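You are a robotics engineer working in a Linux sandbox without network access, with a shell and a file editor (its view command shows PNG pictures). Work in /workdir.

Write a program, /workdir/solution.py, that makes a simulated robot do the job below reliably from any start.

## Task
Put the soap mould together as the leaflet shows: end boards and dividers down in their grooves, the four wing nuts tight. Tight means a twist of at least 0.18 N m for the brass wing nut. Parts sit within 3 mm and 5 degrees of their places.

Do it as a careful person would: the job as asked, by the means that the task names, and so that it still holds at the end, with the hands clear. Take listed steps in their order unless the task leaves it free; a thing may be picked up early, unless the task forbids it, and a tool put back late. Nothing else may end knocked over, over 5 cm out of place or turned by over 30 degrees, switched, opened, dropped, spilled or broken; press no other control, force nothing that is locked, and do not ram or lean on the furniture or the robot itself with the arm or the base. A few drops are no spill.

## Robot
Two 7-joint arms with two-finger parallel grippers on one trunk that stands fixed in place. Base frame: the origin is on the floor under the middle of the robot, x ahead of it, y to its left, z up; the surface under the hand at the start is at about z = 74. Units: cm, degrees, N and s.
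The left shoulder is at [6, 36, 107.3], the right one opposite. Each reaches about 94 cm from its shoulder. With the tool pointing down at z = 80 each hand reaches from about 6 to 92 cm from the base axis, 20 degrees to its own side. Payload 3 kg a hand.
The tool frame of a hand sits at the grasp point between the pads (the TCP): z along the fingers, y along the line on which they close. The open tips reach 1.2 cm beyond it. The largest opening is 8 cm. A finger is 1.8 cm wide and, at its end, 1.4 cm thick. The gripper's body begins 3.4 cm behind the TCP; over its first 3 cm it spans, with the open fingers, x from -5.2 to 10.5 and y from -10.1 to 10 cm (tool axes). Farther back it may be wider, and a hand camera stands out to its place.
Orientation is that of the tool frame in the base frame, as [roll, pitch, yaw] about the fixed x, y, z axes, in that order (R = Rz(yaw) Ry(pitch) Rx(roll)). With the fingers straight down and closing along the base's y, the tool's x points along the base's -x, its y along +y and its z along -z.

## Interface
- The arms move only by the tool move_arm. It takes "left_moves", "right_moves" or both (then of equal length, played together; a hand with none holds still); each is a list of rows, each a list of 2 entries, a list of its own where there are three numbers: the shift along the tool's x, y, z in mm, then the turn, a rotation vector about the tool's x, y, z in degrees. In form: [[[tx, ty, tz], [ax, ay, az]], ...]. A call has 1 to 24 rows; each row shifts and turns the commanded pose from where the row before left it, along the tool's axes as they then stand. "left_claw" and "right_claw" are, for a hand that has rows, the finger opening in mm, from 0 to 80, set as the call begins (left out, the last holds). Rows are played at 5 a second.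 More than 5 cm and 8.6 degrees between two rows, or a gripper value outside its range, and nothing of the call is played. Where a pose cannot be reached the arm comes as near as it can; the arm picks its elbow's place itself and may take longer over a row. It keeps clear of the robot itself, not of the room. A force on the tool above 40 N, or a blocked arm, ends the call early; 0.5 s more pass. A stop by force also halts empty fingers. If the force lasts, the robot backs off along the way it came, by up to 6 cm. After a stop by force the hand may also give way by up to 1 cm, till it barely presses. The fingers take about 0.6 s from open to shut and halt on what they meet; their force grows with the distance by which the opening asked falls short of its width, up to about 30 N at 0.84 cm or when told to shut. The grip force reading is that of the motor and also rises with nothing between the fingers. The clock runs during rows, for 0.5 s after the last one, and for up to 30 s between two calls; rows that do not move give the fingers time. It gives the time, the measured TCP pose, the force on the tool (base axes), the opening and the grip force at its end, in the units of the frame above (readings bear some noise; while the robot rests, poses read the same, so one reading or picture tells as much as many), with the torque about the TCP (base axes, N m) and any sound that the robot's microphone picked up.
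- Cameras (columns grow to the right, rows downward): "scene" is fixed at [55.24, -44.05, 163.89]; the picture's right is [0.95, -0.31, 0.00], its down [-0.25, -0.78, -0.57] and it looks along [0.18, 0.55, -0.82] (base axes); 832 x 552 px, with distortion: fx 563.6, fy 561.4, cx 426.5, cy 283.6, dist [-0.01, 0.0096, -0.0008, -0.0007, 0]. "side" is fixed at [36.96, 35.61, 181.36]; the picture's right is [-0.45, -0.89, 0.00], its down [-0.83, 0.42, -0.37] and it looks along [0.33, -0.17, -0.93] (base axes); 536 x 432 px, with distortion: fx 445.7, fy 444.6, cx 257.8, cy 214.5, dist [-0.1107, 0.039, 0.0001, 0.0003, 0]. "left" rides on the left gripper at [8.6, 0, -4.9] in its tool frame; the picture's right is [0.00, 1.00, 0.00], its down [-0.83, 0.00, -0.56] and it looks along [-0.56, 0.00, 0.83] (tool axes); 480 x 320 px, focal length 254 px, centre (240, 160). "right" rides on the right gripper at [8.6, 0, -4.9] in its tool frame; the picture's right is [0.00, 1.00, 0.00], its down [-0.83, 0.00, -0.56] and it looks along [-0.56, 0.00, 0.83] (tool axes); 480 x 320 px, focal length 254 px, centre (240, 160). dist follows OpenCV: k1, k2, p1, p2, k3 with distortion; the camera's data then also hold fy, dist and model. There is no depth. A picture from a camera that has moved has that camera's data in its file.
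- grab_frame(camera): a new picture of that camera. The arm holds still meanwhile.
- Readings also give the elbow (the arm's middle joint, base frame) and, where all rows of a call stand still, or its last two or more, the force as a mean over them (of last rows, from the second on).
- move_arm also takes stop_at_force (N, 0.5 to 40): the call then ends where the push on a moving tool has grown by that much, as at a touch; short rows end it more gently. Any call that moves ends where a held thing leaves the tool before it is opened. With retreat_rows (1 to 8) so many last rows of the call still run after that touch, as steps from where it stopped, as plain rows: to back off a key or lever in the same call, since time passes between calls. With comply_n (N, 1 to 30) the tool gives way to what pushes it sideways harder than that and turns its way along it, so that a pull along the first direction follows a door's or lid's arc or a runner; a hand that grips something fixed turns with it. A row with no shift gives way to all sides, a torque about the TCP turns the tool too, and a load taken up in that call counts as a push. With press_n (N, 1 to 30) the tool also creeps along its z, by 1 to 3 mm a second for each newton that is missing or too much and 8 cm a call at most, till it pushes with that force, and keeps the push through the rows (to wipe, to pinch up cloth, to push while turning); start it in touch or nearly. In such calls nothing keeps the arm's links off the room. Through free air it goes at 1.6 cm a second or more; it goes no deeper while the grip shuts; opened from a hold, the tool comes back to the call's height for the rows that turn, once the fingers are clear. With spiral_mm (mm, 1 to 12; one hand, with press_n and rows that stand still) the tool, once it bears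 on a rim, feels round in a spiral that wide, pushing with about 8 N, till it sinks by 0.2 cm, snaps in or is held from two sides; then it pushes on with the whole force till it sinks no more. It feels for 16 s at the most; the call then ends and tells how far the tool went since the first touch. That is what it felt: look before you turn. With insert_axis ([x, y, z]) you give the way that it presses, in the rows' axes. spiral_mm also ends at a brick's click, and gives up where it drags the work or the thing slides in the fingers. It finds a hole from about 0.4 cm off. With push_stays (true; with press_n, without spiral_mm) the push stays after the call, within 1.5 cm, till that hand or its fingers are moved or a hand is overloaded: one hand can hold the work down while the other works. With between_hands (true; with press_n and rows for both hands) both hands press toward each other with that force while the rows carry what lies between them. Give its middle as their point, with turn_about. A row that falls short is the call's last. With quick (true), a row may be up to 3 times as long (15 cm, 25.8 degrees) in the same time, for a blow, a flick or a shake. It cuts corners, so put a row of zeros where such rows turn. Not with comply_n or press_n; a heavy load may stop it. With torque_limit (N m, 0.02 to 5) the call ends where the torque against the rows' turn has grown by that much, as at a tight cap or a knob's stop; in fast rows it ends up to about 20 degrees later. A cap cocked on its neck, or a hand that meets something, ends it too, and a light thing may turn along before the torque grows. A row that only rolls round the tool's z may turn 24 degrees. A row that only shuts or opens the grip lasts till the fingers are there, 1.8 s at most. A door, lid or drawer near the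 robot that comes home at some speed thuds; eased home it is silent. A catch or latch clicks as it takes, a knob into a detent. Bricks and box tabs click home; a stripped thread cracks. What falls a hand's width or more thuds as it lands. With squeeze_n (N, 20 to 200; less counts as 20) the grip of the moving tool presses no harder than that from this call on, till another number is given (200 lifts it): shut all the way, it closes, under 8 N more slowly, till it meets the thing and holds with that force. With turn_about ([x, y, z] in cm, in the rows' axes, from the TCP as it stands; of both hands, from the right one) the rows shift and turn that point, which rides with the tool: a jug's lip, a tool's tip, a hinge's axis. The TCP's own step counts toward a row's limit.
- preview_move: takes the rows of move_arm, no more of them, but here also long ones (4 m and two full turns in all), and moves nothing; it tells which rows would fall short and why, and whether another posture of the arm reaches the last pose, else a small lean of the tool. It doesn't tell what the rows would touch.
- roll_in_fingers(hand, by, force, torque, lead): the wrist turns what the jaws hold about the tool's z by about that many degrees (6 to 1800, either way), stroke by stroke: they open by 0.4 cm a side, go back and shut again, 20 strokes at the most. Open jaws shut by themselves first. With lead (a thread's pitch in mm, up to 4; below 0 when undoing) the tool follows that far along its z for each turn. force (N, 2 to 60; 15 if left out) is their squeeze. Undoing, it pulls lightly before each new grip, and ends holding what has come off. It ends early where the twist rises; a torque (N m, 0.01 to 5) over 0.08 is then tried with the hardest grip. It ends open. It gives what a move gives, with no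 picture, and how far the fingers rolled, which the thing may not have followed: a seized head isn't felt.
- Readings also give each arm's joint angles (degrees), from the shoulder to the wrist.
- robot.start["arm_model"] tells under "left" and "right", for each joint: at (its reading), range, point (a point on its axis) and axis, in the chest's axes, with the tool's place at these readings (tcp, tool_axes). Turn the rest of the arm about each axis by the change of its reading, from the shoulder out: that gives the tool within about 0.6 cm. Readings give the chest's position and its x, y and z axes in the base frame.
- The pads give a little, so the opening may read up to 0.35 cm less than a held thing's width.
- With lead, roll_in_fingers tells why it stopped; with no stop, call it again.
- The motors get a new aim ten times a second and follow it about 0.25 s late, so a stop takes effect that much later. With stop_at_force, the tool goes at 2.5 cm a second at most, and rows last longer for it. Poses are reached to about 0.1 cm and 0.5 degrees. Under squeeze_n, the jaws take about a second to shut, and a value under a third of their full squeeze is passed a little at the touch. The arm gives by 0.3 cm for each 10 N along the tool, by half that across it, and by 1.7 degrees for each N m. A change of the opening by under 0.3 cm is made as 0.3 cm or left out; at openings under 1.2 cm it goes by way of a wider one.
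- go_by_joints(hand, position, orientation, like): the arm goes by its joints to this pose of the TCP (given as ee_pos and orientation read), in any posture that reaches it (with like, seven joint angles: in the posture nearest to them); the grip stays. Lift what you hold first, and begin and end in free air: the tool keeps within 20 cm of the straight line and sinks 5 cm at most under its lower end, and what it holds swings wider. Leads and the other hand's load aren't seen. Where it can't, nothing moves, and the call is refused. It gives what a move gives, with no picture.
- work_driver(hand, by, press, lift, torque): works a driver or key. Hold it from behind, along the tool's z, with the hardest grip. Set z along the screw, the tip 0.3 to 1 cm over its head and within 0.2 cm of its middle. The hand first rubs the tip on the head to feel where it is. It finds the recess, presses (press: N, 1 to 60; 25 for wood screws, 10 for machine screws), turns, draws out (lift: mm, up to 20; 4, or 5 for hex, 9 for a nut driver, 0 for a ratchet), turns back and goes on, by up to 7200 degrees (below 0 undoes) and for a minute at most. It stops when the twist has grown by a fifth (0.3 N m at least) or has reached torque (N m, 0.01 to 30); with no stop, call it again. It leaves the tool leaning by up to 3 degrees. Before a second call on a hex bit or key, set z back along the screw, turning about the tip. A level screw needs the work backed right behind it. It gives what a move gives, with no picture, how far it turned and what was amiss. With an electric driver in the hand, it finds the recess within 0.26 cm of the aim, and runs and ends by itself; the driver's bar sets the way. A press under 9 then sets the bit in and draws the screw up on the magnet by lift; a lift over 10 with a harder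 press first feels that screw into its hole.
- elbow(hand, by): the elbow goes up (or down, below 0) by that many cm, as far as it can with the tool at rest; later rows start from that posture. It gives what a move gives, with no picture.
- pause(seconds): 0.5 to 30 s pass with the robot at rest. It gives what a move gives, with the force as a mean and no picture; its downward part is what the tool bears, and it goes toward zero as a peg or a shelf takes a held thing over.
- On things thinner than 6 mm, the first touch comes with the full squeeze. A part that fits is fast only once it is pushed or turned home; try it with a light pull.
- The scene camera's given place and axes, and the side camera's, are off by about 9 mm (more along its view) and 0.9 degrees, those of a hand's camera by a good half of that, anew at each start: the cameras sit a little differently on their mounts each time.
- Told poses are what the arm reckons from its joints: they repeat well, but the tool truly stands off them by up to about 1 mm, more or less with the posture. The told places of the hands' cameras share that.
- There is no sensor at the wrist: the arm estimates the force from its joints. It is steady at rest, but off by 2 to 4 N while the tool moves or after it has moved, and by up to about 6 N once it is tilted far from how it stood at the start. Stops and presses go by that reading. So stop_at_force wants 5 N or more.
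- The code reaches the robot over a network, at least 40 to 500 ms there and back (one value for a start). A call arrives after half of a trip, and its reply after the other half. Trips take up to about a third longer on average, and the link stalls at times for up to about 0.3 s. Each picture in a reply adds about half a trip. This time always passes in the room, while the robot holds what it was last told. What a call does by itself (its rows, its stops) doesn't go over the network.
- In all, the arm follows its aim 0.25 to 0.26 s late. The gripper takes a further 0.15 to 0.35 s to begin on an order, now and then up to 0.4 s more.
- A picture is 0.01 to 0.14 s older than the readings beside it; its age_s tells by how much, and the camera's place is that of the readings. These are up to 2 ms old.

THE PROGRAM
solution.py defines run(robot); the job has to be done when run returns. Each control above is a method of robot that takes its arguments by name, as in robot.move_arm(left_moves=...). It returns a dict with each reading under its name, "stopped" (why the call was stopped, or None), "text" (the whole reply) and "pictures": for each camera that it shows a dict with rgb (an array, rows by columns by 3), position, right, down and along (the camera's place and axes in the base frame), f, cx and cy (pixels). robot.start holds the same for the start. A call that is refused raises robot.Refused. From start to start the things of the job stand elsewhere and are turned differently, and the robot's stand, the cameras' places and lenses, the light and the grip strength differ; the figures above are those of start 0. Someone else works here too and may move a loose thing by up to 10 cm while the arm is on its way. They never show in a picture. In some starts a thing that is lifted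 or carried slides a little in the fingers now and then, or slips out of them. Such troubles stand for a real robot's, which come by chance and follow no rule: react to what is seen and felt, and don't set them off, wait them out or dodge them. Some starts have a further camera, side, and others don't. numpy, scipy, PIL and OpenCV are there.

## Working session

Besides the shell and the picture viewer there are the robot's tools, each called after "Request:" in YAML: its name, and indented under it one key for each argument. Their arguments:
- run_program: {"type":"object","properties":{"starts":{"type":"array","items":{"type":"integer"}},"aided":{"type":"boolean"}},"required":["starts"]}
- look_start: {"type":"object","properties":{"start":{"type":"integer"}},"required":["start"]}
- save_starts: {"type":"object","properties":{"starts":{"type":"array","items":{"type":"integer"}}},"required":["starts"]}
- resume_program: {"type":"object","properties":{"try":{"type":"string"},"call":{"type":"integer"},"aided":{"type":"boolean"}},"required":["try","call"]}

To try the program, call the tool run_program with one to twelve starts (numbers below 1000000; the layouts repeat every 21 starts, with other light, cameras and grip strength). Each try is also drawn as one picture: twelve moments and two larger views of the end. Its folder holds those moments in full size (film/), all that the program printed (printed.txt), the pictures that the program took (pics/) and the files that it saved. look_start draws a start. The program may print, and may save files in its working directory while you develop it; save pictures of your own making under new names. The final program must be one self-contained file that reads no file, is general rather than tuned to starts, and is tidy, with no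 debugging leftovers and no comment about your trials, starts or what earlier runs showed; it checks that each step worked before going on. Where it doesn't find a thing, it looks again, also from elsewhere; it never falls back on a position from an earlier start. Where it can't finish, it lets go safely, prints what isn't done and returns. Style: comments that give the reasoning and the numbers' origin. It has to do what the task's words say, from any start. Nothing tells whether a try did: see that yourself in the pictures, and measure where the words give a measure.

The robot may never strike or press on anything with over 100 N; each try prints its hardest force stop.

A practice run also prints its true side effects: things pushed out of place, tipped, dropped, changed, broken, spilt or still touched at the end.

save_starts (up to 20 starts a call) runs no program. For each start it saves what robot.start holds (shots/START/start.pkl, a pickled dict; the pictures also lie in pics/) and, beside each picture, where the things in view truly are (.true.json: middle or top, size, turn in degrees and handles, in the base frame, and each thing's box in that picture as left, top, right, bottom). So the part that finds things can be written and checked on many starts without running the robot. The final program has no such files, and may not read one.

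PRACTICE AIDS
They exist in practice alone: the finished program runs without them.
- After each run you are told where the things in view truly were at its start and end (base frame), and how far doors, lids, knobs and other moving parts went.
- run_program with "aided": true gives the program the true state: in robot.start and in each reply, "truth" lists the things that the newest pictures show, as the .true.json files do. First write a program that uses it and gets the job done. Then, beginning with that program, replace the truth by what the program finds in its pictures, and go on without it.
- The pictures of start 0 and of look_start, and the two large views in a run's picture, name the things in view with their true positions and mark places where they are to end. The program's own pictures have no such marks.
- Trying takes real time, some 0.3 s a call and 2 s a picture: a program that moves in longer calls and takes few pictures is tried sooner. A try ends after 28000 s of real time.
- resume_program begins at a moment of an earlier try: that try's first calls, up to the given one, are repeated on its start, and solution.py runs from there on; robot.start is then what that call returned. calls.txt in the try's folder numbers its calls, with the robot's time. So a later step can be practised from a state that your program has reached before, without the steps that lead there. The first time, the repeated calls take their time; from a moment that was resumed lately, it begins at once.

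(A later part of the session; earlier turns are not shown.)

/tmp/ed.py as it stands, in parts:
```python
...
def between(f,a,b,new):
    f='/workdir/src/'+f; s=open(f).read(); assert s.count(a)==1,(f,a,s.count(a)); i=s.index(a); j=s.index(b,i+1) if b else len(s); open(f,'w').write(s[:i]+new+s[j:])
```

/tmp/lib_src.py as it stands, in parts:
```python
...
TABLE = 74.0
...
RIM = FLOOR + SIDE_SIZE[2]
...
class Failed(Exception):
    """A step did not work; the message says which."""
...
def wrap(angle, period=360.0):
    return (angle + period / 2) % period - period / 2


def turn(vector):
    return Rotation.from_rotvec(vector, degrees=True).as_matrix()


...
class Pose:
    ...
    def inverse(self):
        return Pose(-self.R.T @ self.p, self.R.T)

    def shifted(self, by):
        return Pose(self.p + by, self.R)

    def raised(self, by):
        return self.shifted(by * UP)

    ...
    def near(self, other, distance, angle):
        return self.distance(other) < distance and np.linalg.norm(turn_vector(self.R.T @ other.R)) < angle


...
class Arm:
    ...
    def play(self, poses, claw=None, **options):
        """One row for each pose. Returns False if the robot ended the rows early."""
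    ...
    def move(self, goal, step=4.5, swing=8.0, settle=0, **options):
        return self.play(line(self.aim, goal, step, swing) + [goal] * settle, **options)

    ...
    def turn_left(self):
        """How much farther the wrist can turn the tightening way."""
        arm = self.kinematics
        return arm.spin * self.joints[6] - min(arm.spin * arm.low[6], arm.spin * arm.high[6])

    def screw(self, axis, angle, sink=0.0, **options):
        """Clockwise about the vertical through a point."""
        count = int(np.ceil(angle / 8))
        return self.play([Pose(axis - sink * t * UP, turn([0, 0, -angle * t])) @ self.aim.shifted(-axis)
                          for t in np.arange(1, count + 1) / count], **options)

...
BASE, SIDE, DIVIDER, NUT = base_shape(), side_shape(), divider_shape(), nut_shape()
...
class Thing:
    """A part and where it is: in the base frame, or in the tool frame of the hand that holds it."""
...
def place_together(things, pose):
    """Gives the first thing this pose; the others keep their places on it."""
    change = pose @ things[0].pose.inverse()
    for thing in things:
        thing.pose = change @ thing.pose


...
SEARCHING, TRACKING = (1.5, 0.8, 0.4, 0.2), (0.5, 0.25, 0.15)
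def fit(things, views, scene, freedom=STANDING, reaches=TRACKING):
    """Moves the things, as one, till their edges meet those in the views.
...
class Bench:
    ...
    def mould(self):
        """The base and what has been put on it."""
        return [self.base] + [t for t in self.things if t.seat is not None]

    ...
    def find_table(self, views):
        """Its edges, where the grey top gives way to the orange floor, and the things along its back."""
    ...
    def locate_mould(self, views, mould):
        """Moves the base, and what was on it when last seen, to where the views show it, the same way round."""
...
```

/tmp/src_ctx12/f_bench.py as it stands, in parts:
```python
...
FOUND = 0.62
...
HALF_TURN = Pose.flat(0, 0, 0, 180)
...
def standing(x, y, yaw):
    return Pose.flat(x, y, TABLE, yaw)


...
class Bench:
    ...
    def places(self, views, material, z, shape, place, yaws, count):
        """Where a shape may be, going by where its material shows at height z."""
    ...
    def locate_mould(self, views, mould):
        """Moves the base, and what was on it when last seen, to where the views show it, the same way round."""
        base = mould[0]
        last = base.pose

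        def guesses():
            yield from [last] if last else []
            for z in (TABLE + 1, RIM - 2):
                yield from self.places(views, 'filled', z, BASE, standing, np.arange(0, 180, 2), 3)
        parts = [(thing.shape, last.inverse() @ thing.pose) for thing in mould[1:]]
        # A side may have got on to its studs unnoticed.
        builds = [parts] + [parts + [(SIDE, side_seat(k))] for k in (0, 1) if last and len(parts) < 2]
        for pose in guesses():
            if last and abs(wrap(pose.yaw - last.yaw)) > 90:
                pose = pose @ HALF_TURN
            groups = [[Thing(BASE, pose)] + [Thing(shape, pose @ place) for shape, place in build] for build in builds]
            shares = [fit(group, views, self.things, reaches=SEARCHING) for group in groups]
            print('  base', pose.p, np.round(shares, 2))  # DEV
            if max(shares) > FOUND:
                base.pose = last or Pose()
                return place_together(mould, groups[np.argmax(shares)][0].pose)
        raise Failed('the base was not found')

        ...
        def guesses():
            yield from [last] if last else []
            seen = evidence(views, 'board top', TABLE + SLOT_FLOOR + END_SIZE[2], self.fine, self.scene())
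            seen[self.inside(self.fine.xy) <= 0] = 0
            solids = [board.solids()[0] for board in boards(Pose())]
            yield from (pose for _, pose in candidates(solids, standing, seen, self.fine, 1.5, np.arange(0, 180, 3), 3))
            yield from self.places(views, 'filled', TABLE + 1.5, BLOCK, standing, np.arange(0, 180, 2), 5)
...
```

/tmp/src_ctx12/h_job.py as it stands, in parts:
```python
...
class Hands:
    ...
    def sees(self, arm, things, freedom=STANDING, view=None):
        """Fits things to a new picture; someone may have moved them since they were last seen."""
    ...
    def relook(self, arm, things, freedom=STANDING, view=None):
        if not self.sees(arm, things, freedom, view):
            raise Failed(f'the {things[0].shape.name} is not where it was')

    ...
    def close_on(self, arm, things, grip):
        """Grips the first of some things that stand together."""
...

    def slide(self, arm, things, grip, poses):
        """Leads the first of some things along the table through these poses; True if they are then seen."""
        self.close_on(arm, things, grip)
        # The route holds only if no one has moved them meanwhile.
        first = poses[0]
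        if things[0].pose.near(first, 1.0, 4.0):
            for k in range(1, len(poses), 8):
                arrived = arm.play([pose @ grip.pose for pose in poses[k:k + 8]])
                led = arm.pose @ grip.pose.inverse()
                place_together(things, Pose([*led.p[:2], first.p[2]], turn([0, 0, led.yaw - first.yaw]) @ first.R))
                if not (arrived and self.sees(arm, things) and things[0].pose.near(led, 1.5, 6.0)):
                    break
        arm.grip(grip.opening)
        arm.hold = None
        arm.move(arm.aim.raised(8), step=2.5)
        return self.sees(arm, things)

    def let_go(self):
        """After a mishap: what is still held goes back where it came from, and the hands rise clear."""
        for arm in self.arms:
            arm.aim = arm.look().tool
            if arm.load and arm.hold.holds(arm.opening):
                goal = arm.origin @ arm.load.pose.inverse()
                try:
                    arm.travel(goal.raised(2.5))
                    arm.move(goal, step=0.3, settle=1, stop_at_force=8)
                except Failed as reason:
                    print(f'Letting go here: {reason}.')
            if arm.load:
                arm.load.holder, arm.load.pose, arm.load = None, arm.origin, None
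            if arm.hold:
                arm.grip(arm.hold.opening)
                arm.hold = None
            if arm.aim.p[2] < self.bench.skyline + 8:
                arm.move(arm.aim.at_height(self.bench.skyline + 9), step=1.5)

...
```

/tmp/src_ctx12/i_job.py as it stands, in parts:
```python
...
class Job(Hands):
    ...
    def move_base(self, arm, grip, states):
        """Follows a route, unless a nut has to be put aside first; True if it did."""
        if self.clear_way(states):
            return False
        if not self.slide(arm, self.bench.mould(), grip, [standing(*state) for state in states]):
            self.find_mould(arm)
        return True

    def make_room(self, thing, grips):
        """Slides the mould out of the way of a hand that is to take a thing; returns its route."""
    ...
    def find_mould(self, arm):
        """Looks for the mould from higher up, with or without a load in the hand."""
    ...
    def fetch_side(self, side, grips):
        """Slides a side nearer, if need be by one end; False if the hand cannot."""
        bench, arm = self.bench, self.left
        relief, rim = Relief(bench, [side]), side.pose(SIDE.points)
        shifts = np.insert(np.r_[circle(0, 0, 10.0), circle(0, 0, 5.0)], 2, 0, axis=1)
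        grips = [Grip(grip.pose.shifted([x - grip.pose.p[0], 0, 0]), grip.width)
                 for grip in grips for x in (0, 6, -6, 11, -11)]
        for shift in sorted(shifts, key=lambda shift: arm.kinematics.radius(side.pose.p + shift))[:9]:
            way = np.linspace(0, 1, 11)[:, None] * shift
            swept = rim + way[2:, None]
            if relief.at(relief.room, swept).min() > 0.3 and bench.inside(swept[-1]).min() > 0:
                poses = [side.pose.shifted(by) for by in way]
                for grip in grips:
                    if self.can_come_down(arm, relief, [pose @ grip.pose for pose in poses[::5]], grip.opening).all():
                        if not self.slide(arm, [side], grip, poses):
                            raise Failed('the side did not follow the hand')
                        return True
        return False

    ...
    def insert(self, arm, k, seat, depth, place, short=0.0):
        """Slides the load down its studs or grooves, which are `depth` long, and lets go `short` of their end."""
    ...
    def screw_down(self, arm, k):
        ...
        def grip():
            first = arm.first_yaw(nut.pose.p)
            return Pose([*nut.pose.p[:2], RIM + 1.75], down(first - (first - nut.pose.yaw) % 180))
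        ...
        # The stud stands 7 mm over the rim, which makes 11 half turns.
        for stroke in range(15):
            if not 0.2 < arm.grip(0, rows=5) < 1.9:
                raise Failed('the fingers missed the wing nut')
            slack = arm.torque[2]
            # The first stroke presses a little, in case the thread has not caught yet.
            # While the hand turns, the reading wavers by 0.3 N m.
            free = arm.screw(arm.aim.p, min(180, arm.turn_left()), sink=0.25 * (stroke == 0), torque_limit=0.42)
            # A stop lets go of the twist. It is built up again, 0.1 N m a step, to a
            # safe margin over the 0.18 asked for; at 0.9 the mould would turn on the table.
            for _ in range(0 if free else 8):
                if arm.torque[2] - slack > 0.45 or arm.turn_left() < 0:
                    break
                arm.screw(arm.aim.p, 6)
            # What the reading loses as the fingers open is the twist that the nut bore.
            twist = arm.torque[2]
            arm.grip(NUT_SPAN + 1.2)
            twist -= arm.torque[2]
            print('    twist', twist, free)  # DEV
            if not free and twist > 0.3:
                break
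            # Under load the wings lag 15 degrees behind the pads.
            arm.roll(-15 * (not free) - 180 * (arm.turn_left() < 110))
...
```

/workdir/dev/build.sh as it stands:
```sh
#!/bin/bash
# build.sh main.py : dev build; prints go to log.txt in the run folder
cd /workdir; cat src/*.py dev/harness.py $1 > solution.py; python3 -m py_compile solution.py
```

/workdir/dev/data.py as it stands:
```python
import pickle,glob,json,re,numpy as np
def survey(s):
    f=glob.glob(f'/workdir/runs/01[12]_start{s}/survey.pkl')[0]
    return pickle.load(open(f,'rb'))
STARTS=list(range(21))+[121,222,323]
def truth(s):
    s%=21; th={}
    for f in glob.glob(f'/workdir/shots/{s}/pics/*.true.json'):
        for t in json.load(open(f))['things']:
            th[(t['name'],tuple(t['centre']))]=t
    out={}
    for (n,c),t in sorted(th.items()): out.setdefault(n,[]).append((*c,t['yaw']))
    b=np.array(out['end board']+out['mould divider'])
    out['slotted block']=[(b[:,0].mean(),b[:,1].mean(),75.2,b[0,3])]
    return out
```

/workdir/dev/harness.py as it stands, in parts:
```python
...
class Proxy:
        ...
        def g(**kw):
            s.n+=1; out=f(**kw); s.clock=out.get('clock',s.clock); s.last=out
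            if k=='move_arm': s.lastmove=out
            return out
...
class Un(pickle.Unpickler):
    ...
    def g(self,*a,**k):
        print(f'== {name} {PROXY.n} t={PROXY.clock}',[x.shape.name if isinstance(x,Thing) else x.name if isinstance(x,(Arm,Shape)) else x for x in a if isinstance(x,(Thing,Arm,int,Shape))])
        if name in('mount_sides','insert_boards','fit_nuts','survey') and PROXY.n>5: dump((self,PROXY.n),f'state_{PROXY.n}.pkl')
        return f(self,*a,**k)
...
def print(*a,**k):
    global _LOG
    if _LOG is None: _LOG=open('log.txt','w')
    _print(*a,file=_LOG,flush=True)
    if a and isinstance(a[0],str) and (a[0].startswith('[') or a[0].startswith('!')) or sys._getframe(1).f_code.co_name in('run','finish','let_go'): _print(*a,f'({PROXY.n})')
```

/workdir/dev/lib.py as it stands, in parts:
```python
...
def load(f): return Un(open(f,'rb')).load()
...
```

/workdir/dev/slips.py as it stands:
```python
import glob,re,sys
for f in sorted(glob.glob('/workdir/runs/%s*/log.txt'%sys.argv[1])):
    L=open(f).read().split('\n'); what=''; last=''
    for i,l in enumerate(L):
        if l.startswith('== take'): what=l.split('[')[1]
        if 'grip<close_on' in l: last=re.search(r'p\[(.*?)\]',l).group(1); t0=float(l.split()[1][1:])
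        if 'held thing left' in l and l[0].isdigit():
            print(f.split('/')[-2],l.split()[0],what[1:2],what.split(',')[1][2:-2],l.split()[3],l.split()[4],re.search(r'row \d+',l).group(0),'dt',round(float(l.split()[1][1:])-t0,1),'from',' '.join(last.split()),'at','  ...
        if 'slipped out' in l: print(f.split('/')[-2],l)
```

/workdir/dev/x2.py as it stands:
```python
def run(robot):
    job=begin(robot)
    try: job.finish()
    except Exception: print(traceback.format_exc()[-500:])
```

```bash
cd /workdir; sed -i 's/_fit(/fit(/' /tmp/t1.py; timeout 560 dev/py < /tmp/t1.py 2>&1 | tail -40
```

```text
start1021 182 base 2 0.64@-0.0 0.46@1.5 0.74@-1.5 0.97@3.1 0.83@-2.9
start1021 195 base 2 0.16@-0.5 0.21@2.0 0.17@-1.8 0.79@2.5 0.14@-2.4
start1022 74 base 2 0.09@0.0 0.14@1.5 0.20@-1.5 0.21@2.9 0.83@-3.7
start1024 83 base 2 0.69@-0.1 1.00@1.2 0.67@-1.6 0.69@2.9 0.86@-2.8
start1024 87 base 2 0.70@0.1 0.94@1.9 0.94@-2.1 0.97@1.9 0.82@-2.7
start1024 89 base 2 0.63@-0.0 0.61@1.5 0.93@-1.9 0.94@2.1 0.69@-3.0
start1024 92 base 2 0.56@-0.3 0.96@2.1 0.77@-1.9 0.96@2.1 0.65@-2.6
start1024 100 base 2 0.49@-0.8 0.91@2.5 0.72@-1.5 0.91@2.5 0.45@-3.0
start1026 92 base 2 0.70@-0.1 1.00@1.3 0.74@-1.6 0.67@2.9 1.00@-2.7
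start1029 588 base 12 0.18@0.0 0.00@1.5 0.00@-1.5 0.45@4.2 0.00@-3.5
start1031 82 base 2 0.00@0.0 1.00@0.0 0.00@-1.5 0.78@3.0 0.80@-2.7
start1031 92 base 2 0.63@-0.0 0.90@1.0 0.55@-1.5 0.55@3.0 0.79@-3.0
start1032 95 base 2 0.00@0.0 0.30@1.5 0.00@-1.5 0.00@3.0 0.97@-3.0
start1032 147 base 2 0.14@0.0 0.26@1.5 0.00@-1.5 0.00@3.0 1.00@-2.4
start1033 71 base 2 0.41@0.1 0.85@0.8 0.37@-1.4 0.42@3.0 0.80@-3.1
start1033 74 base 2 0.50@0.8 0.85@0.8 0.26@-1.9 0.52@2.8 0.15@-2.8
start1034 122 base 2 0.51@0.0 0.79@1.3 0.69@-2.7 0.62@3.0 0.56@-3.3
start1034 125 base 2 0.58@-0.7 0.96@1.3 0.58@-0.8 0.61@3.3 0.75@-2.7
start1035 133 base 2 0.64@0.1 0.84@2.5 0.90@-1.5 0.70@3.1 0.52@-2.9
start1035 136 base 2 0.59@0.1 0.74@2.5 0.99@-1.5 0.60@3.1 0.58@-3.3
start1035 144 base 2 0.48@0.0 0.83@2.4 0.97@-1.6 0.67@3.0 0.38@-3.7
start1035 145 base 2 0.50@0.0 0.83@2.4 0.96@-1.6 0.67@3.0 0.41@-3.7
start1035 147 base 2 0.47@0.0 0.84@2.4 0.91@-1.6 0.84@2.4 0.36@-3.7
start1035 151 base 2 0.51@0.0 0.89@2.3 0.91@-1.7 0.89@2.3 0.37@-3.9
start1035 153 base 2 0.48@0.0 0.86@2.3 0.91@-1.7 0.86@2.3 0.38@-3.7
start1035 155 base 2 0.47@0.0 0.84@2.3 0.91@-1.7 0.84@2.3 0.37@-3.8
start1035 160 base 2 0.51@0.0 0.89@2.3 0.93@-1.7 0.89@2.3 0.38@-3.6
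start1035 162 base 2 0.45@0.0 0.87@2.3 0.91@-1.7 0.87@2.3 0.35@-3.8
start1035 164 base 2 0.41@0.0 0.84@2.3 0.91@-1.7 0.84@2.3 0.40@-3.8
start1038 144 base 2 0.69@-0.1 1.00@1.3 0.94@-2.7 1.00@1.3 0.94@-2.7
start1038 146 base 2 0.62@-0.0 0.91@2.3 0.94@-1.7 0.91@2.3 0.53@-3.1
start1038 149 base 2 0.62@-0.0 1.00@2.3 0.77@-1.7 1.00@2.3 0.63@-2.3
start1038 157 base 2 0.45@0.8 0.97@2.3 0.85@-1.7 0.97@2.3 0.65@-2.2
start1039 77 base 2 0.60@-0.4 0.99@1.7 0.76@-2.3 0.99@1.7 0.76@-2.3
start1040 338 side 1 0.53@-0.0 0.46@1.5 0.58@-1.5 0.33@3.0 0.47@-3.0
start1043 75 base 2 0.68@0.0 1.00@0.9 0.65@-1.5 0.66@3.0 0.88@-3.1
start1043 77 base 2 0.28@-0.0 0.00@1.5 0.67@-1.4 0.38@2.9 0.80@-3.4
start1043 80 base 2 0.64@0.0 0.97@0.8 0.61@-1.6 0.60@3.3 0.39@-3.1
92
```

```bash
cd /workdir; sed -n 1,53p dev/lib.py | cut -c1-220; ls runs/066_start1035/survey_* runs/066_start1040/survey_* runs/064_start1024/survey_* | xargs -n1 | sed 's/.*start//' | tr '\n' ' '
```

```text
import glob,sys,time,pickle
sys.path.insert(0,'/workdir/dev')
_src=''.join(open(f).read() for f in sorted(glob.glob('/workdir/src/*.py')))
open('/tmp/lib_src.py','w').write(_src)
exec(compile(_src,'/tmp/lib_src.py','exec'))
from data import *
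np.set_printoptions(precision=3,suppress=True,linewidth=160)
from PIL import Image
cals=pickle.load(open('/workdir/dev/cals.pkl','rb'))
def cam(s,h):
    c=Camera(); p,R,w=cals[s,h]; c.offset=Pose(p,R); c.white=w; c.seated=True; return c
def sviews(s):
    d=survey(s); out=[]
    for h in('left','right'):
        c=cam(s,h); out+=[View(p,c,o) for p,o in d[h]]
    return out
def true_things(s):
    T=truth(s); o=[]
    x,y,z,a=T['mould base'][0]; o.append(Thing(BASE,Pose.flat(x,y,TABLE,a)))
    for x,y,z,a in T['mould side']: o.append(Thing(SIDE,Pose.flat(x,y,TABLE,a)))
    x,y,z,a=T['slotted block'][0]; o.append(Thing(BLOCK,Pose.flat(x,y,TABLE,a)))
    for x,y,z,a in T['end board']: o.append(Thing(END,Pose.flat(x,y,TABLE+.8,a)))
    for x,y,z,a in T['mould divider']: o.append(Thing(DIVIDER,Pose.flat(x,y,TABLE+.8,a)))
    for x,y,z,a in T['brass wing nut']: o.append(Thing(NUT,lying_nut(x,y,a)))
    return o
class FakeArm:
    def __init__(s,name):
        d=survey(0)['start']; s.name=name; s.load=None
        s.kinematics=Kinematics(d['arm_model'][name],Pose(d['chest position'],np.array(d['chest axes']).T))
def true_bench(s):
    import os
    f=f'/tmp/table_{s}.pkl'; b=Bench()
    if not os.path.exists(f):
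        b.find_table(sviews(s)); pickle.dump((b.front,b.right,b.left,b.backdrop),open(f,'wb'))
    b.front,b.right,b.left,b.backdrop=pickle.load(open(f,'rb'))
    b.things=true_things(s)
    return b
def draw(b,extra=(),scale=4):
    g=b.fine; im=np.full((int(66*scale),int(150*scale),3),120,np.uint8)
    P=lambda p:np.round((np.array([88-p[...,1],112-p[...,0]]).T)*scale).astype(np.int32)
    bd=cv2.resize(np.uint8((b.backdrop>74.1)|(b.inside(g.xy)<=0))[::-1,::-1],im.shape[1::-1]); im[bd>0]=60
    for pts,col in extra: cv2.polylines(im,[P(np.array(pts))],True,col,1)
    for t in b.things:
        for so in t.solids(): cv2.fillConvexPoly(im,cv2.convexHull(P(so)),{'base':(90,50,40),'side':(230,180,120),'wing nut':(255,230,0),'slotted block':(70,40,30)}.get(t.shape.name,(255,255,255)))
    return im
SHAPES=dict(BASE=BASE,SIDE=SIDE,END=END,DIVIDER=DIVIDER,NUT=NUT,BLOCK=BLOCK)
class Un(pickle.Unpickler):
    def persistent_load(s,i):
        if i=='robot': return None
        if i.startswith('class:'): return globals()[i[6:]]
        if i.startswith('grid:'): return Grid(float(i[5:]))
        return SHAPES[i]
def load(f): return Un(open(f,'rb')).load()
1024/survey_151.pkl 1024/survey_43.pkl 1024/survey_772.pkl 1035/survey_210.pkl 1035/survey_291.pkl 1035/survey_43.pkl 1035/survey_867.pkl 1040/survey_1023.pkl 1040/survey_1074.pkl 1040/survey_118.pkl 1040/survey_1340.pkl 1040/survey_199.pkl 1040/survey_253.pkl 1040/survey_299.pkl 1040/survey_43.pkl 1040/survey_468.pkl 1040/survey_555.pkl 1040/survey_786.pkl 1040/survey_855.pkl 
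```

```bash
cd /workdir; cat > /tmp/t2.py <<'E'
for f in ['066_start1035/survey_43','066_start1040/survey_199','066_start1040/survey_468','066_start1040/survey_1340','064_start1024/survey_151']:
    views,b=load(f'/workdir/runs/{f}.pkl')
    if not b.things:
        b.find_table(views); m=[Thing(BASE,None)]
    else: m=b.mould()
    b.things=[]
    import io,contextlib
    with contextlib.redirect_stdout(io.StringIO()): b.locate_mould(views,m)
    p0=[t.pose for t in m]; out=[]; t0=time.time()
    for a in (0,1.5,2.5,4,-4,6,8):
        for t,p in zip(m,p0): t.pose=p.shifted(a*p0[0].R[:,0])
        s=fit(m,views,[],reaches=SEARCHING); out.append((a,s,(p0[0].inverse()@m[0].pose).p[0]))
    print(f,len(m),' '.join('%g:%.2f@%.1f'%o for o in out),'%.1fs each'%((time.time()-t0)/7))
E
timeout 560 dev/py < /tmp/t2.py 2>&1 | tail; cat runs/06[456]_*/log.txt | grep "^  base" | sed 's/.*\] \[//; s/\]//' | awk '{m=0; for(i=1;i<=NF;i++) if($i>m) m=$i; print int(m*20)/20}' | sort -n | uniq -c | awk '{printf "%s:%s ",$2,$1}'
```

```text
066_start1035/survey_43 1 0:0.99@0.0 1.5:0.99@0.0 2.5:0.99@0.0 4:0.54@1.8 -4:0.64@-3.4 6:0.50@4.4 8:0.47@6.4 0.1s each
066_start1040/survey_199 2 0:0.93@0.0 1.5:0.93@0.0 2.5:0.39@1.9 4:0.48@4.0 -4:0.51@-4.0 6:0.40@4.6 8:0.38@8.0 0.3s each
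066_start1040/survey_468 6 0:0.92@-0.0 1.5:0.92@0.0 2.5:0.30@2.6 4:0.41@4.0 -4:0.40@-4.0 6:0.28@5.5 8:0.31@8.0 1.0s each
066_start1040/survey_1340 13 0:0.89@0.0 1.5:0.89@0.0 2.5:0.42@4.0 4:0.42@4.0 -4:0.43@-4.0 6:0.17@5.2 8:0.33@8.0 2.6s each
064_start1024/survey_151 2 0:0.96@0.0 1.5:0.96@0.0 2.5:0.44@2.1 4:0.53@4.0 -4:0.52@-4.0 6:0.41@5.6 8:0.46@8.0 0.3s each
0.2:2 0.25:2 0.3:1 0.35:1 0.4:1 0.45:1 0.6:1 0.75:2 0.8:10 0.85:16 0.9:47 0.95:26 1:6 
```

```bash
cd /workdir; python3 - <<'E'
import sys; sys.path.insert(0,'/workdir/dev'); from ed import *
sub('f_bench.py','''            yield from [last] if last else []
            for z in (TABLE + 1, RIM - 2):
                yield from self.places(views, 'filled', z, BASE, standing, np.arange(0, 180, 2), 3)
''','''            # Its long edges are met anywhere along its length, and a fit draws it in from 1.5 cm only.
            yield [last @ Pose([x, 0, 0]) for x in (0, 3, -3) if last]
            for z in (TABLE + 1, RIM - 2):
                yield self.places(views, 'filled', z, BASE, standing, np.arange(0, 180, 2), 3)
''')
sub('f_bench.py','''        for pose in guesses():
            if last and abs(wrap(pose.yaw - last.yaw)) > 90:
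                pose = pose @ HALF_TURN
            groups = [[Thing(BASE, pose)] + [Thing(shape, pose @ place) for shape, place in build] for build in builds]
            shares = [fit(group, views, self.things, reaches=SEARCHING) for group in groups]
            print('  base', pose.p, np.round(shares, 2))  # DEV
            if max(shares) > FOUND:
''','''        for poses in guesses():
            poses = [pose @ HALF_TURN if last and abs(wrap(pose.yaw - last.yaw)) > 90 else pose for pose in poses]
            groups = [[Thing(BASE, pose)] + [Thing(shape, pose @ place) for shape, place in build]
                      for pose in poses for build in builds]
            shares = [fit(group, views, self.things, reaches=SEARCHING) for group in groups]
            print('  base', [(g[0].pose.p - last.p)[:2].round(1).tolist() for g in groups[::len(builds)] if last], np.round(shares, 2))  # DEV
            if max(shares, default=0) > FOUND:
''')
sub('i_job.py','''        if not self.slide(arm, self.bench.mould(), grip, [standing(*state) for state in states]):
            self.find_mould(arm)
        return True
''','''        self.slide(arm, self.bench.mould(), grip, [standing(*state) for state in states])
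        # It slips along its length, and from close by one groove looks like the next.
        self.find_mould(arm)
        return True
''')
sub('i_job.py','''                        if not self.slide(arm, [side], grip, poses):
                            raise Failed('the side did not follow the hand')
                        return True
''','''                        self.slide(arm, [side], grip, poses)
                        self.relook(arm, [side])
                        return True
''')
between('h_job.py','    def slide(self','    def let_go(self','''    def slide(self, arm, things, grip, poses):
        """Leads the first of some things along the table through these poses, as far as it follows."""
        self.close_on(arm, things, grip)
        first, slip = poses[0], Pose()
        # The route holds only if no one has moved them meanwhile.
        for k in range(1, len(poses), 6) if things[0].pose.near(first, 1.0, 4.0) else ():
            arrived = arm.play([pose @ grip.pose for pose in poses[k:k + 6]])
            led = arm.pose @ grip.pose.inverse()
            led = Pose([*led.p[:2], first.p[2]], turn([0, 0, led.yaw - first.yaw]) @ first.R)
            place_together(things, led @ slip)
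            if not (arrived and self.sees(arm, things) and things[0].pose.near(led, 1.5, 6.0)):
                break
            slip = led.inverse() @ things[0].pose
        arm.grip(grip.opening)
        arm.hold = None
        arm.move(arm.aim.raised(8), step=2.5)

''')
sub('i_job.py','''            # A stop lets go of the twist. It is built up again, 0.1 N m a step, to a
            # safe margin over the 0.18 asked for; at 0.9 the mould would turn on the table.
            for _ in range(0 if free else 8):
                if arm.torque[2] - slack > 0.45 or arm.turn_left() < 0:
                    break
                arm.screw(arm.aim.p, 6)
''','''            # A stop lets go of the twist. It is built up again, 0.05 to 0.3 N m a step, to a
            # safe margin over the 0.18 asked for; at about 1 the mould would turn on the table.
            for _ in range(0 if free else 14):
                if arm.torque[2] - slack > 0.45 or arm.turn_left() < 0:
                    break
                arm.screw(arm.aim.p, 3.5)
''')
E
sed -n '/    def slide/,/    def let_go/p' src/h_job.py | tail -8; cat src/g_plan.py
```

```text
            if not (arrived and self.sees(arm, things) and things[0].pose.near(led, 1.5, 6.0)):
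                break
            slip = led.inverse() @ things[0].pose
        arm.grip(grip.opening)
        arm.hold = None
        arm.move(arm.aim.raised(8), step=2.5)

    def let_go(self):


# ---------------------------------------------------------------- room for the hand
def body_points():
    """The hand behind its fingers, in the tool frame, 3 mm larger than it measures in pictures."""
    angle = np.arange(0, 2 * np.pi, 0.3)
    wrist = [np.c_[5.5 * np.cos(angle), 5.5 * np.sin(angle), 0 * angle - back] for back in (11, 15, 20, 25)]
    outline = [(-2.0, -3.1, 10.6), (2.0, -3.1, 10.6), (3.4, -4.8, 10.6), (9.9, -4.8, 4.6), (11.2, -6.7, 4.6),
               (-2.0, -3.1, 10.6), (-3.4, -4.8, 10.6), (-2.8, -4.4, 2.1), (-5.4, -4.4, 2.1), (-5.5, -8.0, 2.1)]
    faces = [patch([x0, -min(y0, y1), z0], [x1 - x0, 0, z1 - z0], [0, 2 * min(y0, y1), 0], 0.9)
             for k, ((x0, z0, y0), (x1, z1, y1)) in enumerate(zip(outline, outline[1:])) if k != 4]
    return np.concatenate(wrist + faces)


BODY = body_points()


def hand_points(opening):
    outline = [(0.0, 1.25), (1.4, 1.25), (1.55, -0.6), (3.4, -3.4)]
    faces = [patch([-0.9, side * (opening / 2 + y0), z0], [0, side * (y1 - y0), z1 - z0], [1.8, 0, 0], 0.5)
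             for side in (1, -1) for (y0, z0), (y1, z1) in zip(outline, outline[1:])]
    return np.concatenate(faces + [BODY])


class Relief:
    """How high things stand over each cell of the table; they count 3 mm wider than they are."""

    def __init__(self, bench, without=()):
        self.grid = bench.fine
        heights = np.float32(bench.backdrop)
        solids = [solid for thing in bench.scene() if thing not in without for solid in thing.solids()]
        for solid in sorted(solids, key=lambda solid: solid[:, 2].max()):
            cv2.fillConvexPoly(heights, cv2.convexHull(self.grid.cells(solid)[:, ::-1].copy()), solid[:, 2].max())
        self.heights = cv2.dilate(heights, cv2.getStructuringElement(cv2.MORPH_ELLIPSE, (3, 3)))
        # The points on the forearm lie up to 4 cm apart.
        self.wide = cv2.dilate(heights, cv2.getStructuringElement(cv2.MORPH_ELLIPSE, (19, 19)))
        self.room = ndimage.distance_transform_edt(self.heights < TABLE + 0.1) * self.grid.cell

    def at(self, values, points):
        return values[tuple(np.moveaxis(self.grid.cells(points), -1, 0))]

    def admits(self, poses, opening):
        """Whether the hand can come straight down to each pose."""
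        points = hand_points(opening)
        placed = np.array([pose(points) for pose in poses])
        return (placed[..., 2] > self.at(self.heights, placed) - 0.02).all(1)

    def admits_arm(self, points):
        return (points[..., 2] > self.at(self.wide, points)).all(1)


# ---------------------------------------------------------------- a route for the base
def on_base(states, local):
    """Where a point of the base lies when the base has this x, y and yaw."""
    x, y, yaw = np.moveaxis(np.asarray(states), -1, 0)
    c, s = np.cos(np.radians(yaw)), np.sin(np.radians(yaw))
    return np.stack([x + c * local[0] - s * local[1], y + s * local[0] + c * local[1]], -1)


def base_distance(states, xy):
    """How far a place lies from the base in each of these states."""
    local = on_base(states * [0, 0, -1], np.moveaxis(xy[..., :2] - states[..., :2], -1, 0))
    return np.linalg.norm(np.maximum(np.abs(local) - np.array(BASE_SIZE[:2]) / 2, 0), axis=-1)


def spare_reach(states, task):
    """By how much the hands, with their fingers straight down, reach all their points."""
    return Kinematics.UPRIGHT_REACH - np.maximum.reduce([arm.kinematics.radius(on_base(states, p)) for arm, p in task])


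class BaseRoute:
    """Slides the base, in thought, to where the hands reach their work on it.

    A state is the base's x, y and yaw. A task lists pairs of an arm and a point of the base for it to reach.
    """

    TURN = 4.0

    def __init__(self, bench, arms):
        self.bench, self.arms = bench, arms
        self.here = bench.state
        self.nuts = [nut.middle for nut in bench.loose(NUT)]
        self.relief = Relief(bench, bench.mould() + bench.loose(NUT))

    @staticmethod
    def nearest(states, distance):
        """The least that a function of places gives along the base's rim."""
        half = np.array(BASE_SIZE[:2]) / 2
        rim = [half * [t, s] for s in (-1, 1) for t in np.linspace(-1, 1, 25)]
        rim += [half * [s, t] for s in (-1, 1) for t in np.linspace(-1, 1, 11)]
        return reduce(np.minimum, (distance(on_base(states, point)) for point in rim))

    def gaps(self, states):
        """From the base's rim to the nearest big thing, to the table's edge and to the nearest nut."""
        nuts = [base_distance(states, nut) - NUT_SPAN / 2 for nut in self.nuts]
        return (self.nearest(states, lambda xy: self.relief.at(self.relief.room, xy)),
                self.nearest(states, self.bench.inside), reduce(np.minimum, nuts, np.full(states.shape[:-1], 20.0)))

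    def spare_room(self, states, points):
        """How far the base stays from these points of a hand and its arm, with 2 cm in hand."""
        free = np.ones(self.bench.fine.shape, bool)
        free[tuple(self.bench.fine.cells(points[points[:, 2] < TAB_TOP + 0.5]).T)] = False
        room = ndimage.distance_transform_edt(free) * self.bench.fine.cell
        return self.nearest(states, lambda xy: self.relief.at(room, xy)) - 2.0

    @staticmethod
    def price(room, edge, nuts):
        """What a cm of the way costs: more through a narrow gap, or where a nut has to be put aside first."""
        return 1 + 8 * ramp(room, 2.5, 0.5) + 2 * ramp(nuts, 1.5, 0.3) + 100 * ramp(np.minimum(room, edge), 0.5, -0.5)

    def steered(self, wishes):
        """The cheapest route with a side as a firm handle, as (arm, grip, states).

        A wish is a weight and a function that gives, for states, the cm to spare.
        """
        grips = [Grip(side_seat(k) @ grip.pose, grip.width, 0.4)
                 for k in self.bench.seated(SIDE) for grip in top_grips(SIDE)[:2]]
        steps = np.arange(-34, 13), np.arange(-38, 39), np.arange(-120, 121, self.TURN)
        offsets = np.stack(np.meshgrid(*steps, indexing='ij'), -1)
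        states, away = self.here + offsets, np.abs(offsets / [1, 1, self.TURN]).max(-1)
        room, edge, nuts = self.gaps(states)
        price = self.price(room, edge, nuts)
        # Reach to spare and room around the mould are worth a longer way.
        lack = sum(weight * np.maximum(1.0 - spare, 0) + 6 * np.maximum(3.0 - spare, 0)
                   for weight, spare in ((weight, wish(states)) for weight, wish in wishes))
        lack += 6 * np.maximum(4 - room, 0) + 8 * np.maximum(3 - edge, 0) + np.maximum(6 - nuts, 0) + 5 * price
        # From a tight spot the first steps may have to be tight too.
        free = (np.minimum(room, edge) > 0.5) | (away <= 4)
        routes = []
        for arm, grip in itertools.product(self.arms, grips):
            hand = on_base(states, grip.pose.p)
            usable = free & arm.kinematics.reaches_upright(hand, states[..., 2] + grip.pose.tool_yaw)
            if usable[away == 0]:
                cost, before = self.costs(usable, price, (away == 0)[usable].argmax())
                total = cost + lack[usable]
                nodes = [total.argmin()]
                while before[nodes[-1]] >= 0:
                    nodes.append(before[nodes[-1]])
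                # The steps of the grid are smoothed out.
                path = np.pad(states[usable][nodes[::-1]], [(1, 1), (0, 0)], 'edge')
                routes.append((total.min(), arm, grip, ndimage.uniform_filter1d(path, 3, axis=0)))
        return min(routes, key=lambda route: route[0])[1:] if routes else None

    def costs(self, usable, price, start):
        """The cost of getting to each usable state, and the state before it."""
        number = np.where(usable, usable.cumsum().reshape(usable.shape) - 1, -1)
        links = []
        for step in itertools.product((-1, 0, 1), repeat=3):
            others = ndimage.shift(number, step, order=0, cval=-1)
            both = usable & (others >= 0)
            # A turn counts as the way of a point 10 cm from the middle.
            length = np.linalg.norm(np.multiply(step, [1, 1, 10 * np.radians(self.TURN)]))
            links.append((number[both], others[both], length * price[both]))
        rows, columns, lengths = map(np.concatenate, zip(*links))
        return dijkstra(sparse.csr_matrix((lengths, (rows, columns))), indices=start, return_predecessors=True)

    def trailing(self, handle, shift):
        """The states that the base goes through when one point of it is dragged along a line.

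        It turns like a trailer; its feet rub at about 13.5 cm from its middle.
        """
        path, step = [self.here], shift / 8
        for _ in range(8):
            lever = on_base(path[-1], handle) - path[-1][:2]
            angle = (lever[0] * step[1] - lever[1] * step[0]) / (13.5 ** 2 + lever @ lever)
            path.append(path[-1] + [*(step + angle * lever[::-1] * [1, -1]), np.degrees(angle)])

    def dragged(self, task):
        """Pulls of 6 cm by a stud, as (stud, states), those first that bring the task nearest."""
        pulls = [(stud, self.trailing(stud, shift)) for stud in STUDS for shift in circle(0, 0, 6.0)]
        paths = np.array([path for _, path in pulls])
        gain = spare_reach(paths[:, -1], task) - spare_reach(self.here, task)
        # A far stud wants a leaning hand.
        lean = [max(0, -max(spare_reach(self.here, [(arm, stud)]) for arm in self.arms)) for stud, _ in pulls]
        merit = gain - 0.3 * self.price(*self.gaps(paths[:, 1:])).mean(1) - 0.2 * np.array(lean)
        return [pulls[k] for k in np.argsort(-merit) if gain[k] > 0.5 and merit[k] > -6]
```

```bash
cd /workdir; dev/build.sh dev/x2.py; sed -n 66,100p dev/lib.py | grep -n "def " | cut -c1-120
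```

```text
3:    def __init__(s,b): s.bench=b; s.arms=s.left,s.right=[FakeArm('left'),FakeArm('right')]; s.tight=set(); s.unfinishe
4:def assemble(b,x,y,yaw,boards=True):
```

Request:
run_program:
  starts: [1056]

```text
start 1056: the program ran to its end; ended at 1405 s after 755 calls; force stops 0; side effects: none; picture: runs/067_start1056/film.png
truly, at the start (base frame, cm): mould base middle [85.4, 9.0, 77.8], turned -4.0 degrees; mould side middle [82.1, 37.8, 76.6], turned -169.0 degrees; mould side middle [73.5, 52.5, 76.6], turned 180.0 degrees; end board middle [75.1, -12.6, 77.4], turned -67.0 degrees; mould divider middle [76.7, -16.3, 78.3], turned -67.0 degrees; mould divider middle [78.2, -20.0, 78.3], turned -67.0 degrees; mould divider middle [79.8, -23.6, 78.3], turned -67.0 degrees; mould divider middle [81.4, -27.3, 78.3], turned -67.0 degrees; end board middle [83.0, -31.0, 77.4], turned -67.0 degrees; brass wing nut middle [77.5, -4.7, 74.6], turned 23.0 degrees; brass wing nut middle [72.9, 26.1, 74.6], turned 92.0 degrees; brass wing nut middle [82.0, 62.1, 74.6], turned 65.0 degrees; brass wing nut middle [68.6, 46.3, 74.6], turned -47.0 degrees; slotted block middle [79.0, -21.8, 75.2], turned -67.0 degrees
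truly, at the end (base frame, cm): mould base middle [64.3, 6.4, 77.8], turned 93.0 degrees; mould side middle [59.6, 6.2, 78.4], turned -87.0 degrees; mould side middle [69.0, 6.7, 78.4], turned 92.0 degrees; end board middle [64.7, -3.8, 78.4], turned 93.0 degrees; mould divider middle [64.5, 0.5, 79.3], turned 93.0 degrees; mould divider middle [64.3, 4.4, 79.3], turned 93.0 degrees; mould divider middle [64.2, 8.5, 79.3], turned 93.0 degrees; mould divider middle [63.9, 12.4, 79.3], turned 93.0 degrees; end board middle [63.7, 16.7, 78.4], turned 93.0 degrees; brass wing nut middle [68.5, 19.4, 82.0], turned -94.0 degrees; brass wing nut middle [59.1, 19.0, 82.0], turned -92.0 degrees; brass wing nut middle [69.6, -6.1, 82.0], turned -107.0 degrees; brass wing nut middle [60.2, -6.5, 82.0], turned 69.0 degrees
The mould is together. (755)
```

```bash
cd /workdir; grep "^  base\|== slide\|twist.*False\|fit base" runs/067_start1056/log.txt | head -32 | cut -c1-150; grep "twist.*False" runs/067_start1056/log.txt
```

```text
  base [] []
  base [] [0.99 0.42 0.17]
== slide 42 t=60.5 ['left']
    fit base  share 1.00 [85.45  9.11 74.01] r[  0.     0.   176.21] d[ 0.02 -0.01 -0.03] [0. 0. 0.]
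    fit base  share 1.00 [81.73 10.22 74.02] r[  -0.     -0.   -178.83] d[0.52 0.32 0.02] [0.   0.   1.47]
    fit base  share 1.00 [80.39 10.39 74.02] r[  -0.     -0.   -177.83] d[ 0.05 -0.04  0.  ] [ 0.   0.  -0.1]
  base [[0.1, 0.0], [-2.9, -0.1], [2.3, 0.1]] [0.96 0.42 0.37 0.62 0.25 0.22 0.57 0.26 0.21]
    fit base  share 1.00 [80.44 10.39 73.96] r[  -0.     -0.   -177.96] d[ 0.   -0.01  0.  ] [0.   0.   0.03]
    fit base  share 1.00 [80.44 10.38 73.96] r[  -0.     -0.   -177.96] d[ 0.   -0.01  0.  ] [0. 0. 0.]
    fit base  share 1.00 [80.44 10.38 73.96] r[  -0.     -0.   -177.95] d[ 0. -0.  0.] [0.   0.   0.01]
== slide 80 t=128.2 ['left']
    fit base+1  share 0.97 [80.43 10.4  73.97] r[  -0.     -0.   -177.94] d[-0.01  0.02  0.01] [0.   0.   0.02]
    fit base+1  share 0.98 [77.69  9.57 73.98] r[  -0.    -0.  -160.7] d[ 0.23  0.1  -0.02] [ 0.   0.  -2.1]
    fit base+1  share 0.93 [74.79  9.29 74.01] r[  -0.     -0.   -140.09] d[0.23 0.17 0.02] [ 0.    0.   -3.29]
    fit base+1  share 0.85 [69.56  8.7  73.97] r[  -0.     -0.   -110.83] d[ 0.23  0.99 -0.04] [0.   0.   4.97]
  base [[0.0, 0.0], [-1.4, -3.7], [1.4, 3.8]] [0.94 0.96 0.62 0.65 0.67 0.45 0.63 0.64 0.43]
== slide 131 t=212.4 ['left']
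    fit base+1  share 0.97 [69.57  8.71 73.97] r[  -0.    -0.  -110.8] d[-0.03 -0.    0.01] [0.   0.   0.09]
    fit base+1  share 0.63 [65.05  5.94 74.01] r[ -0.    -0.   -90.85] d[-0.09 -0.03  0.01] [0.   0.   0.15]
    fit base+1  share 0.63 [64.58  4.83 74.04] r[  0.     0.   -87.46] d[-0.01 -0.    0.02] [ 0.    0.   -0.21]
  base [[-0.0, 1.3], [0.2, -2.7], [-0.0, 1.3]] [0.96 0.98 0.6  0.66 0.68 0.43 0.96 0.98 0.6 ]
    fit base+1  share 0.94 [64.52  6.11 73.93] r[  0.     0.   -87.25] d[-0.06 -0.04 -0.05] [0.   0.   0.14]
    fit base+1  share 0.94 [64.5   6.1  73.91] r[  0.     0.   -87.25] d[-0.01 -0.01 -0.02] [0.   0.   0.01]
    fit base+1  share 0.96 [64.52  6.1  73.92] r[  0.     0.   -87.25] d[0.01 0.01 0.01] [ 0.    0.   -0.01]
    fit base+1  share 0.97 [64.52  6.09 73.92] r[  0.     0.   -87.23] d[ 0.01 -0.01  0.  ] [0.   0.   0.02]
    fit base+1  share 0.96 [64.53  6.1  73.93] r[  0.     0.   -87.24] d[0.01 0.01 0.01] [ 0.  0. -0.]
    fit base+2  share 0.88 [64.47  6.07 73.95] r[  0.     0.   -87.32] d[-0.07 -0.03  0.02] [ 0.    0.   -0.08]
    fit base+2  share 0.90 [64.46  6.07 73.95] r[  0.     0.   -87.33] d[-0. -0.  0.] [ 0.    0.   -0.01]
    fit base+2  share 0.88 [64.43  6.08 73.95] r[  0.     0.   -87.31] d[-0.03  0.01  0.  ] [0.   0.   0.01]
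    fit base+2  share 0.92 [64.43  6.07 73.95] r[  0.     0.   -87.31] d[ 0.   -0.01 -0.  ] [0. 0. 0.]
    fit base+2  share 0.94 [64.44  6.08 73.94] r[  0.    0.  -87.3] d[ 0.01  0.   -0.  ] [0.   0.   0.01]
    fit base+3  share 0.86 [64.47  6.11 73.93] r[  0.     0.   -87.33] d[ 0.03  0.03 -0.02] [ 0.    0.   -0.03]
    twist 0.5700000000000001 False
    twist 0.28 False
    twist 0.48 False
    twist 0.47000000000000003 False
    twist 0.43 False
```

```bash
cd /workdir; python3 dev/slips.py '0[3-6][0-9]' > /tmp/slips.txt; wc -l < /tmp/slips.txt; grep "wing nut.*over_mould" /tmp/slips.txt | cut -c1-120 | sed 's/ l wing nut travel<over_mould//' | head -40
```

```text
102
033_start34 263 n33 row 6 dt 1.8 from 77.18 21.14 75.82 at 76.56 21.1 85.7
038_start43 403 n11 row 10 dt 2.7 from 73.97 28.42 75.79 at 58.8 16.86 86.05
050_start1013 677 n18 row 4 dt 1.6 from 65.25 32.17 75.89 at 65.25 32.18 83.38
050_start1018 475 n30 row 16 dt 4.0 from 80.32 26.97 75.81 at 73.29 10.31 86.29
064_start1032 394 n31 row 18 dt 4.5 from 64.03 34. 75.79 at 67.67 27.91 85.77
066_start1039 723 n28 row 10 dt 3.3 from 79.95 24.02 75.78 at 74.81 16.97 86.22
066_start1040 743 n30 row 14 dt 3.8 from 76.02 32.45 75.77 at 67.97 28.05 86.18
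066_start1040 810 n14 row 8 dt 2.7 from 76.4 32.85 75.73 at 66.66 27.49 86.15
066_start1045 651 n30 row 13 dt 3.2 from 80.25 25.29 75.74 at 77.51 16.62 85.95
066_start1045 798 n16 row 7 dt 2.5 from 79.4 25.15 75.73 at 76.13 19.48 86.2
```

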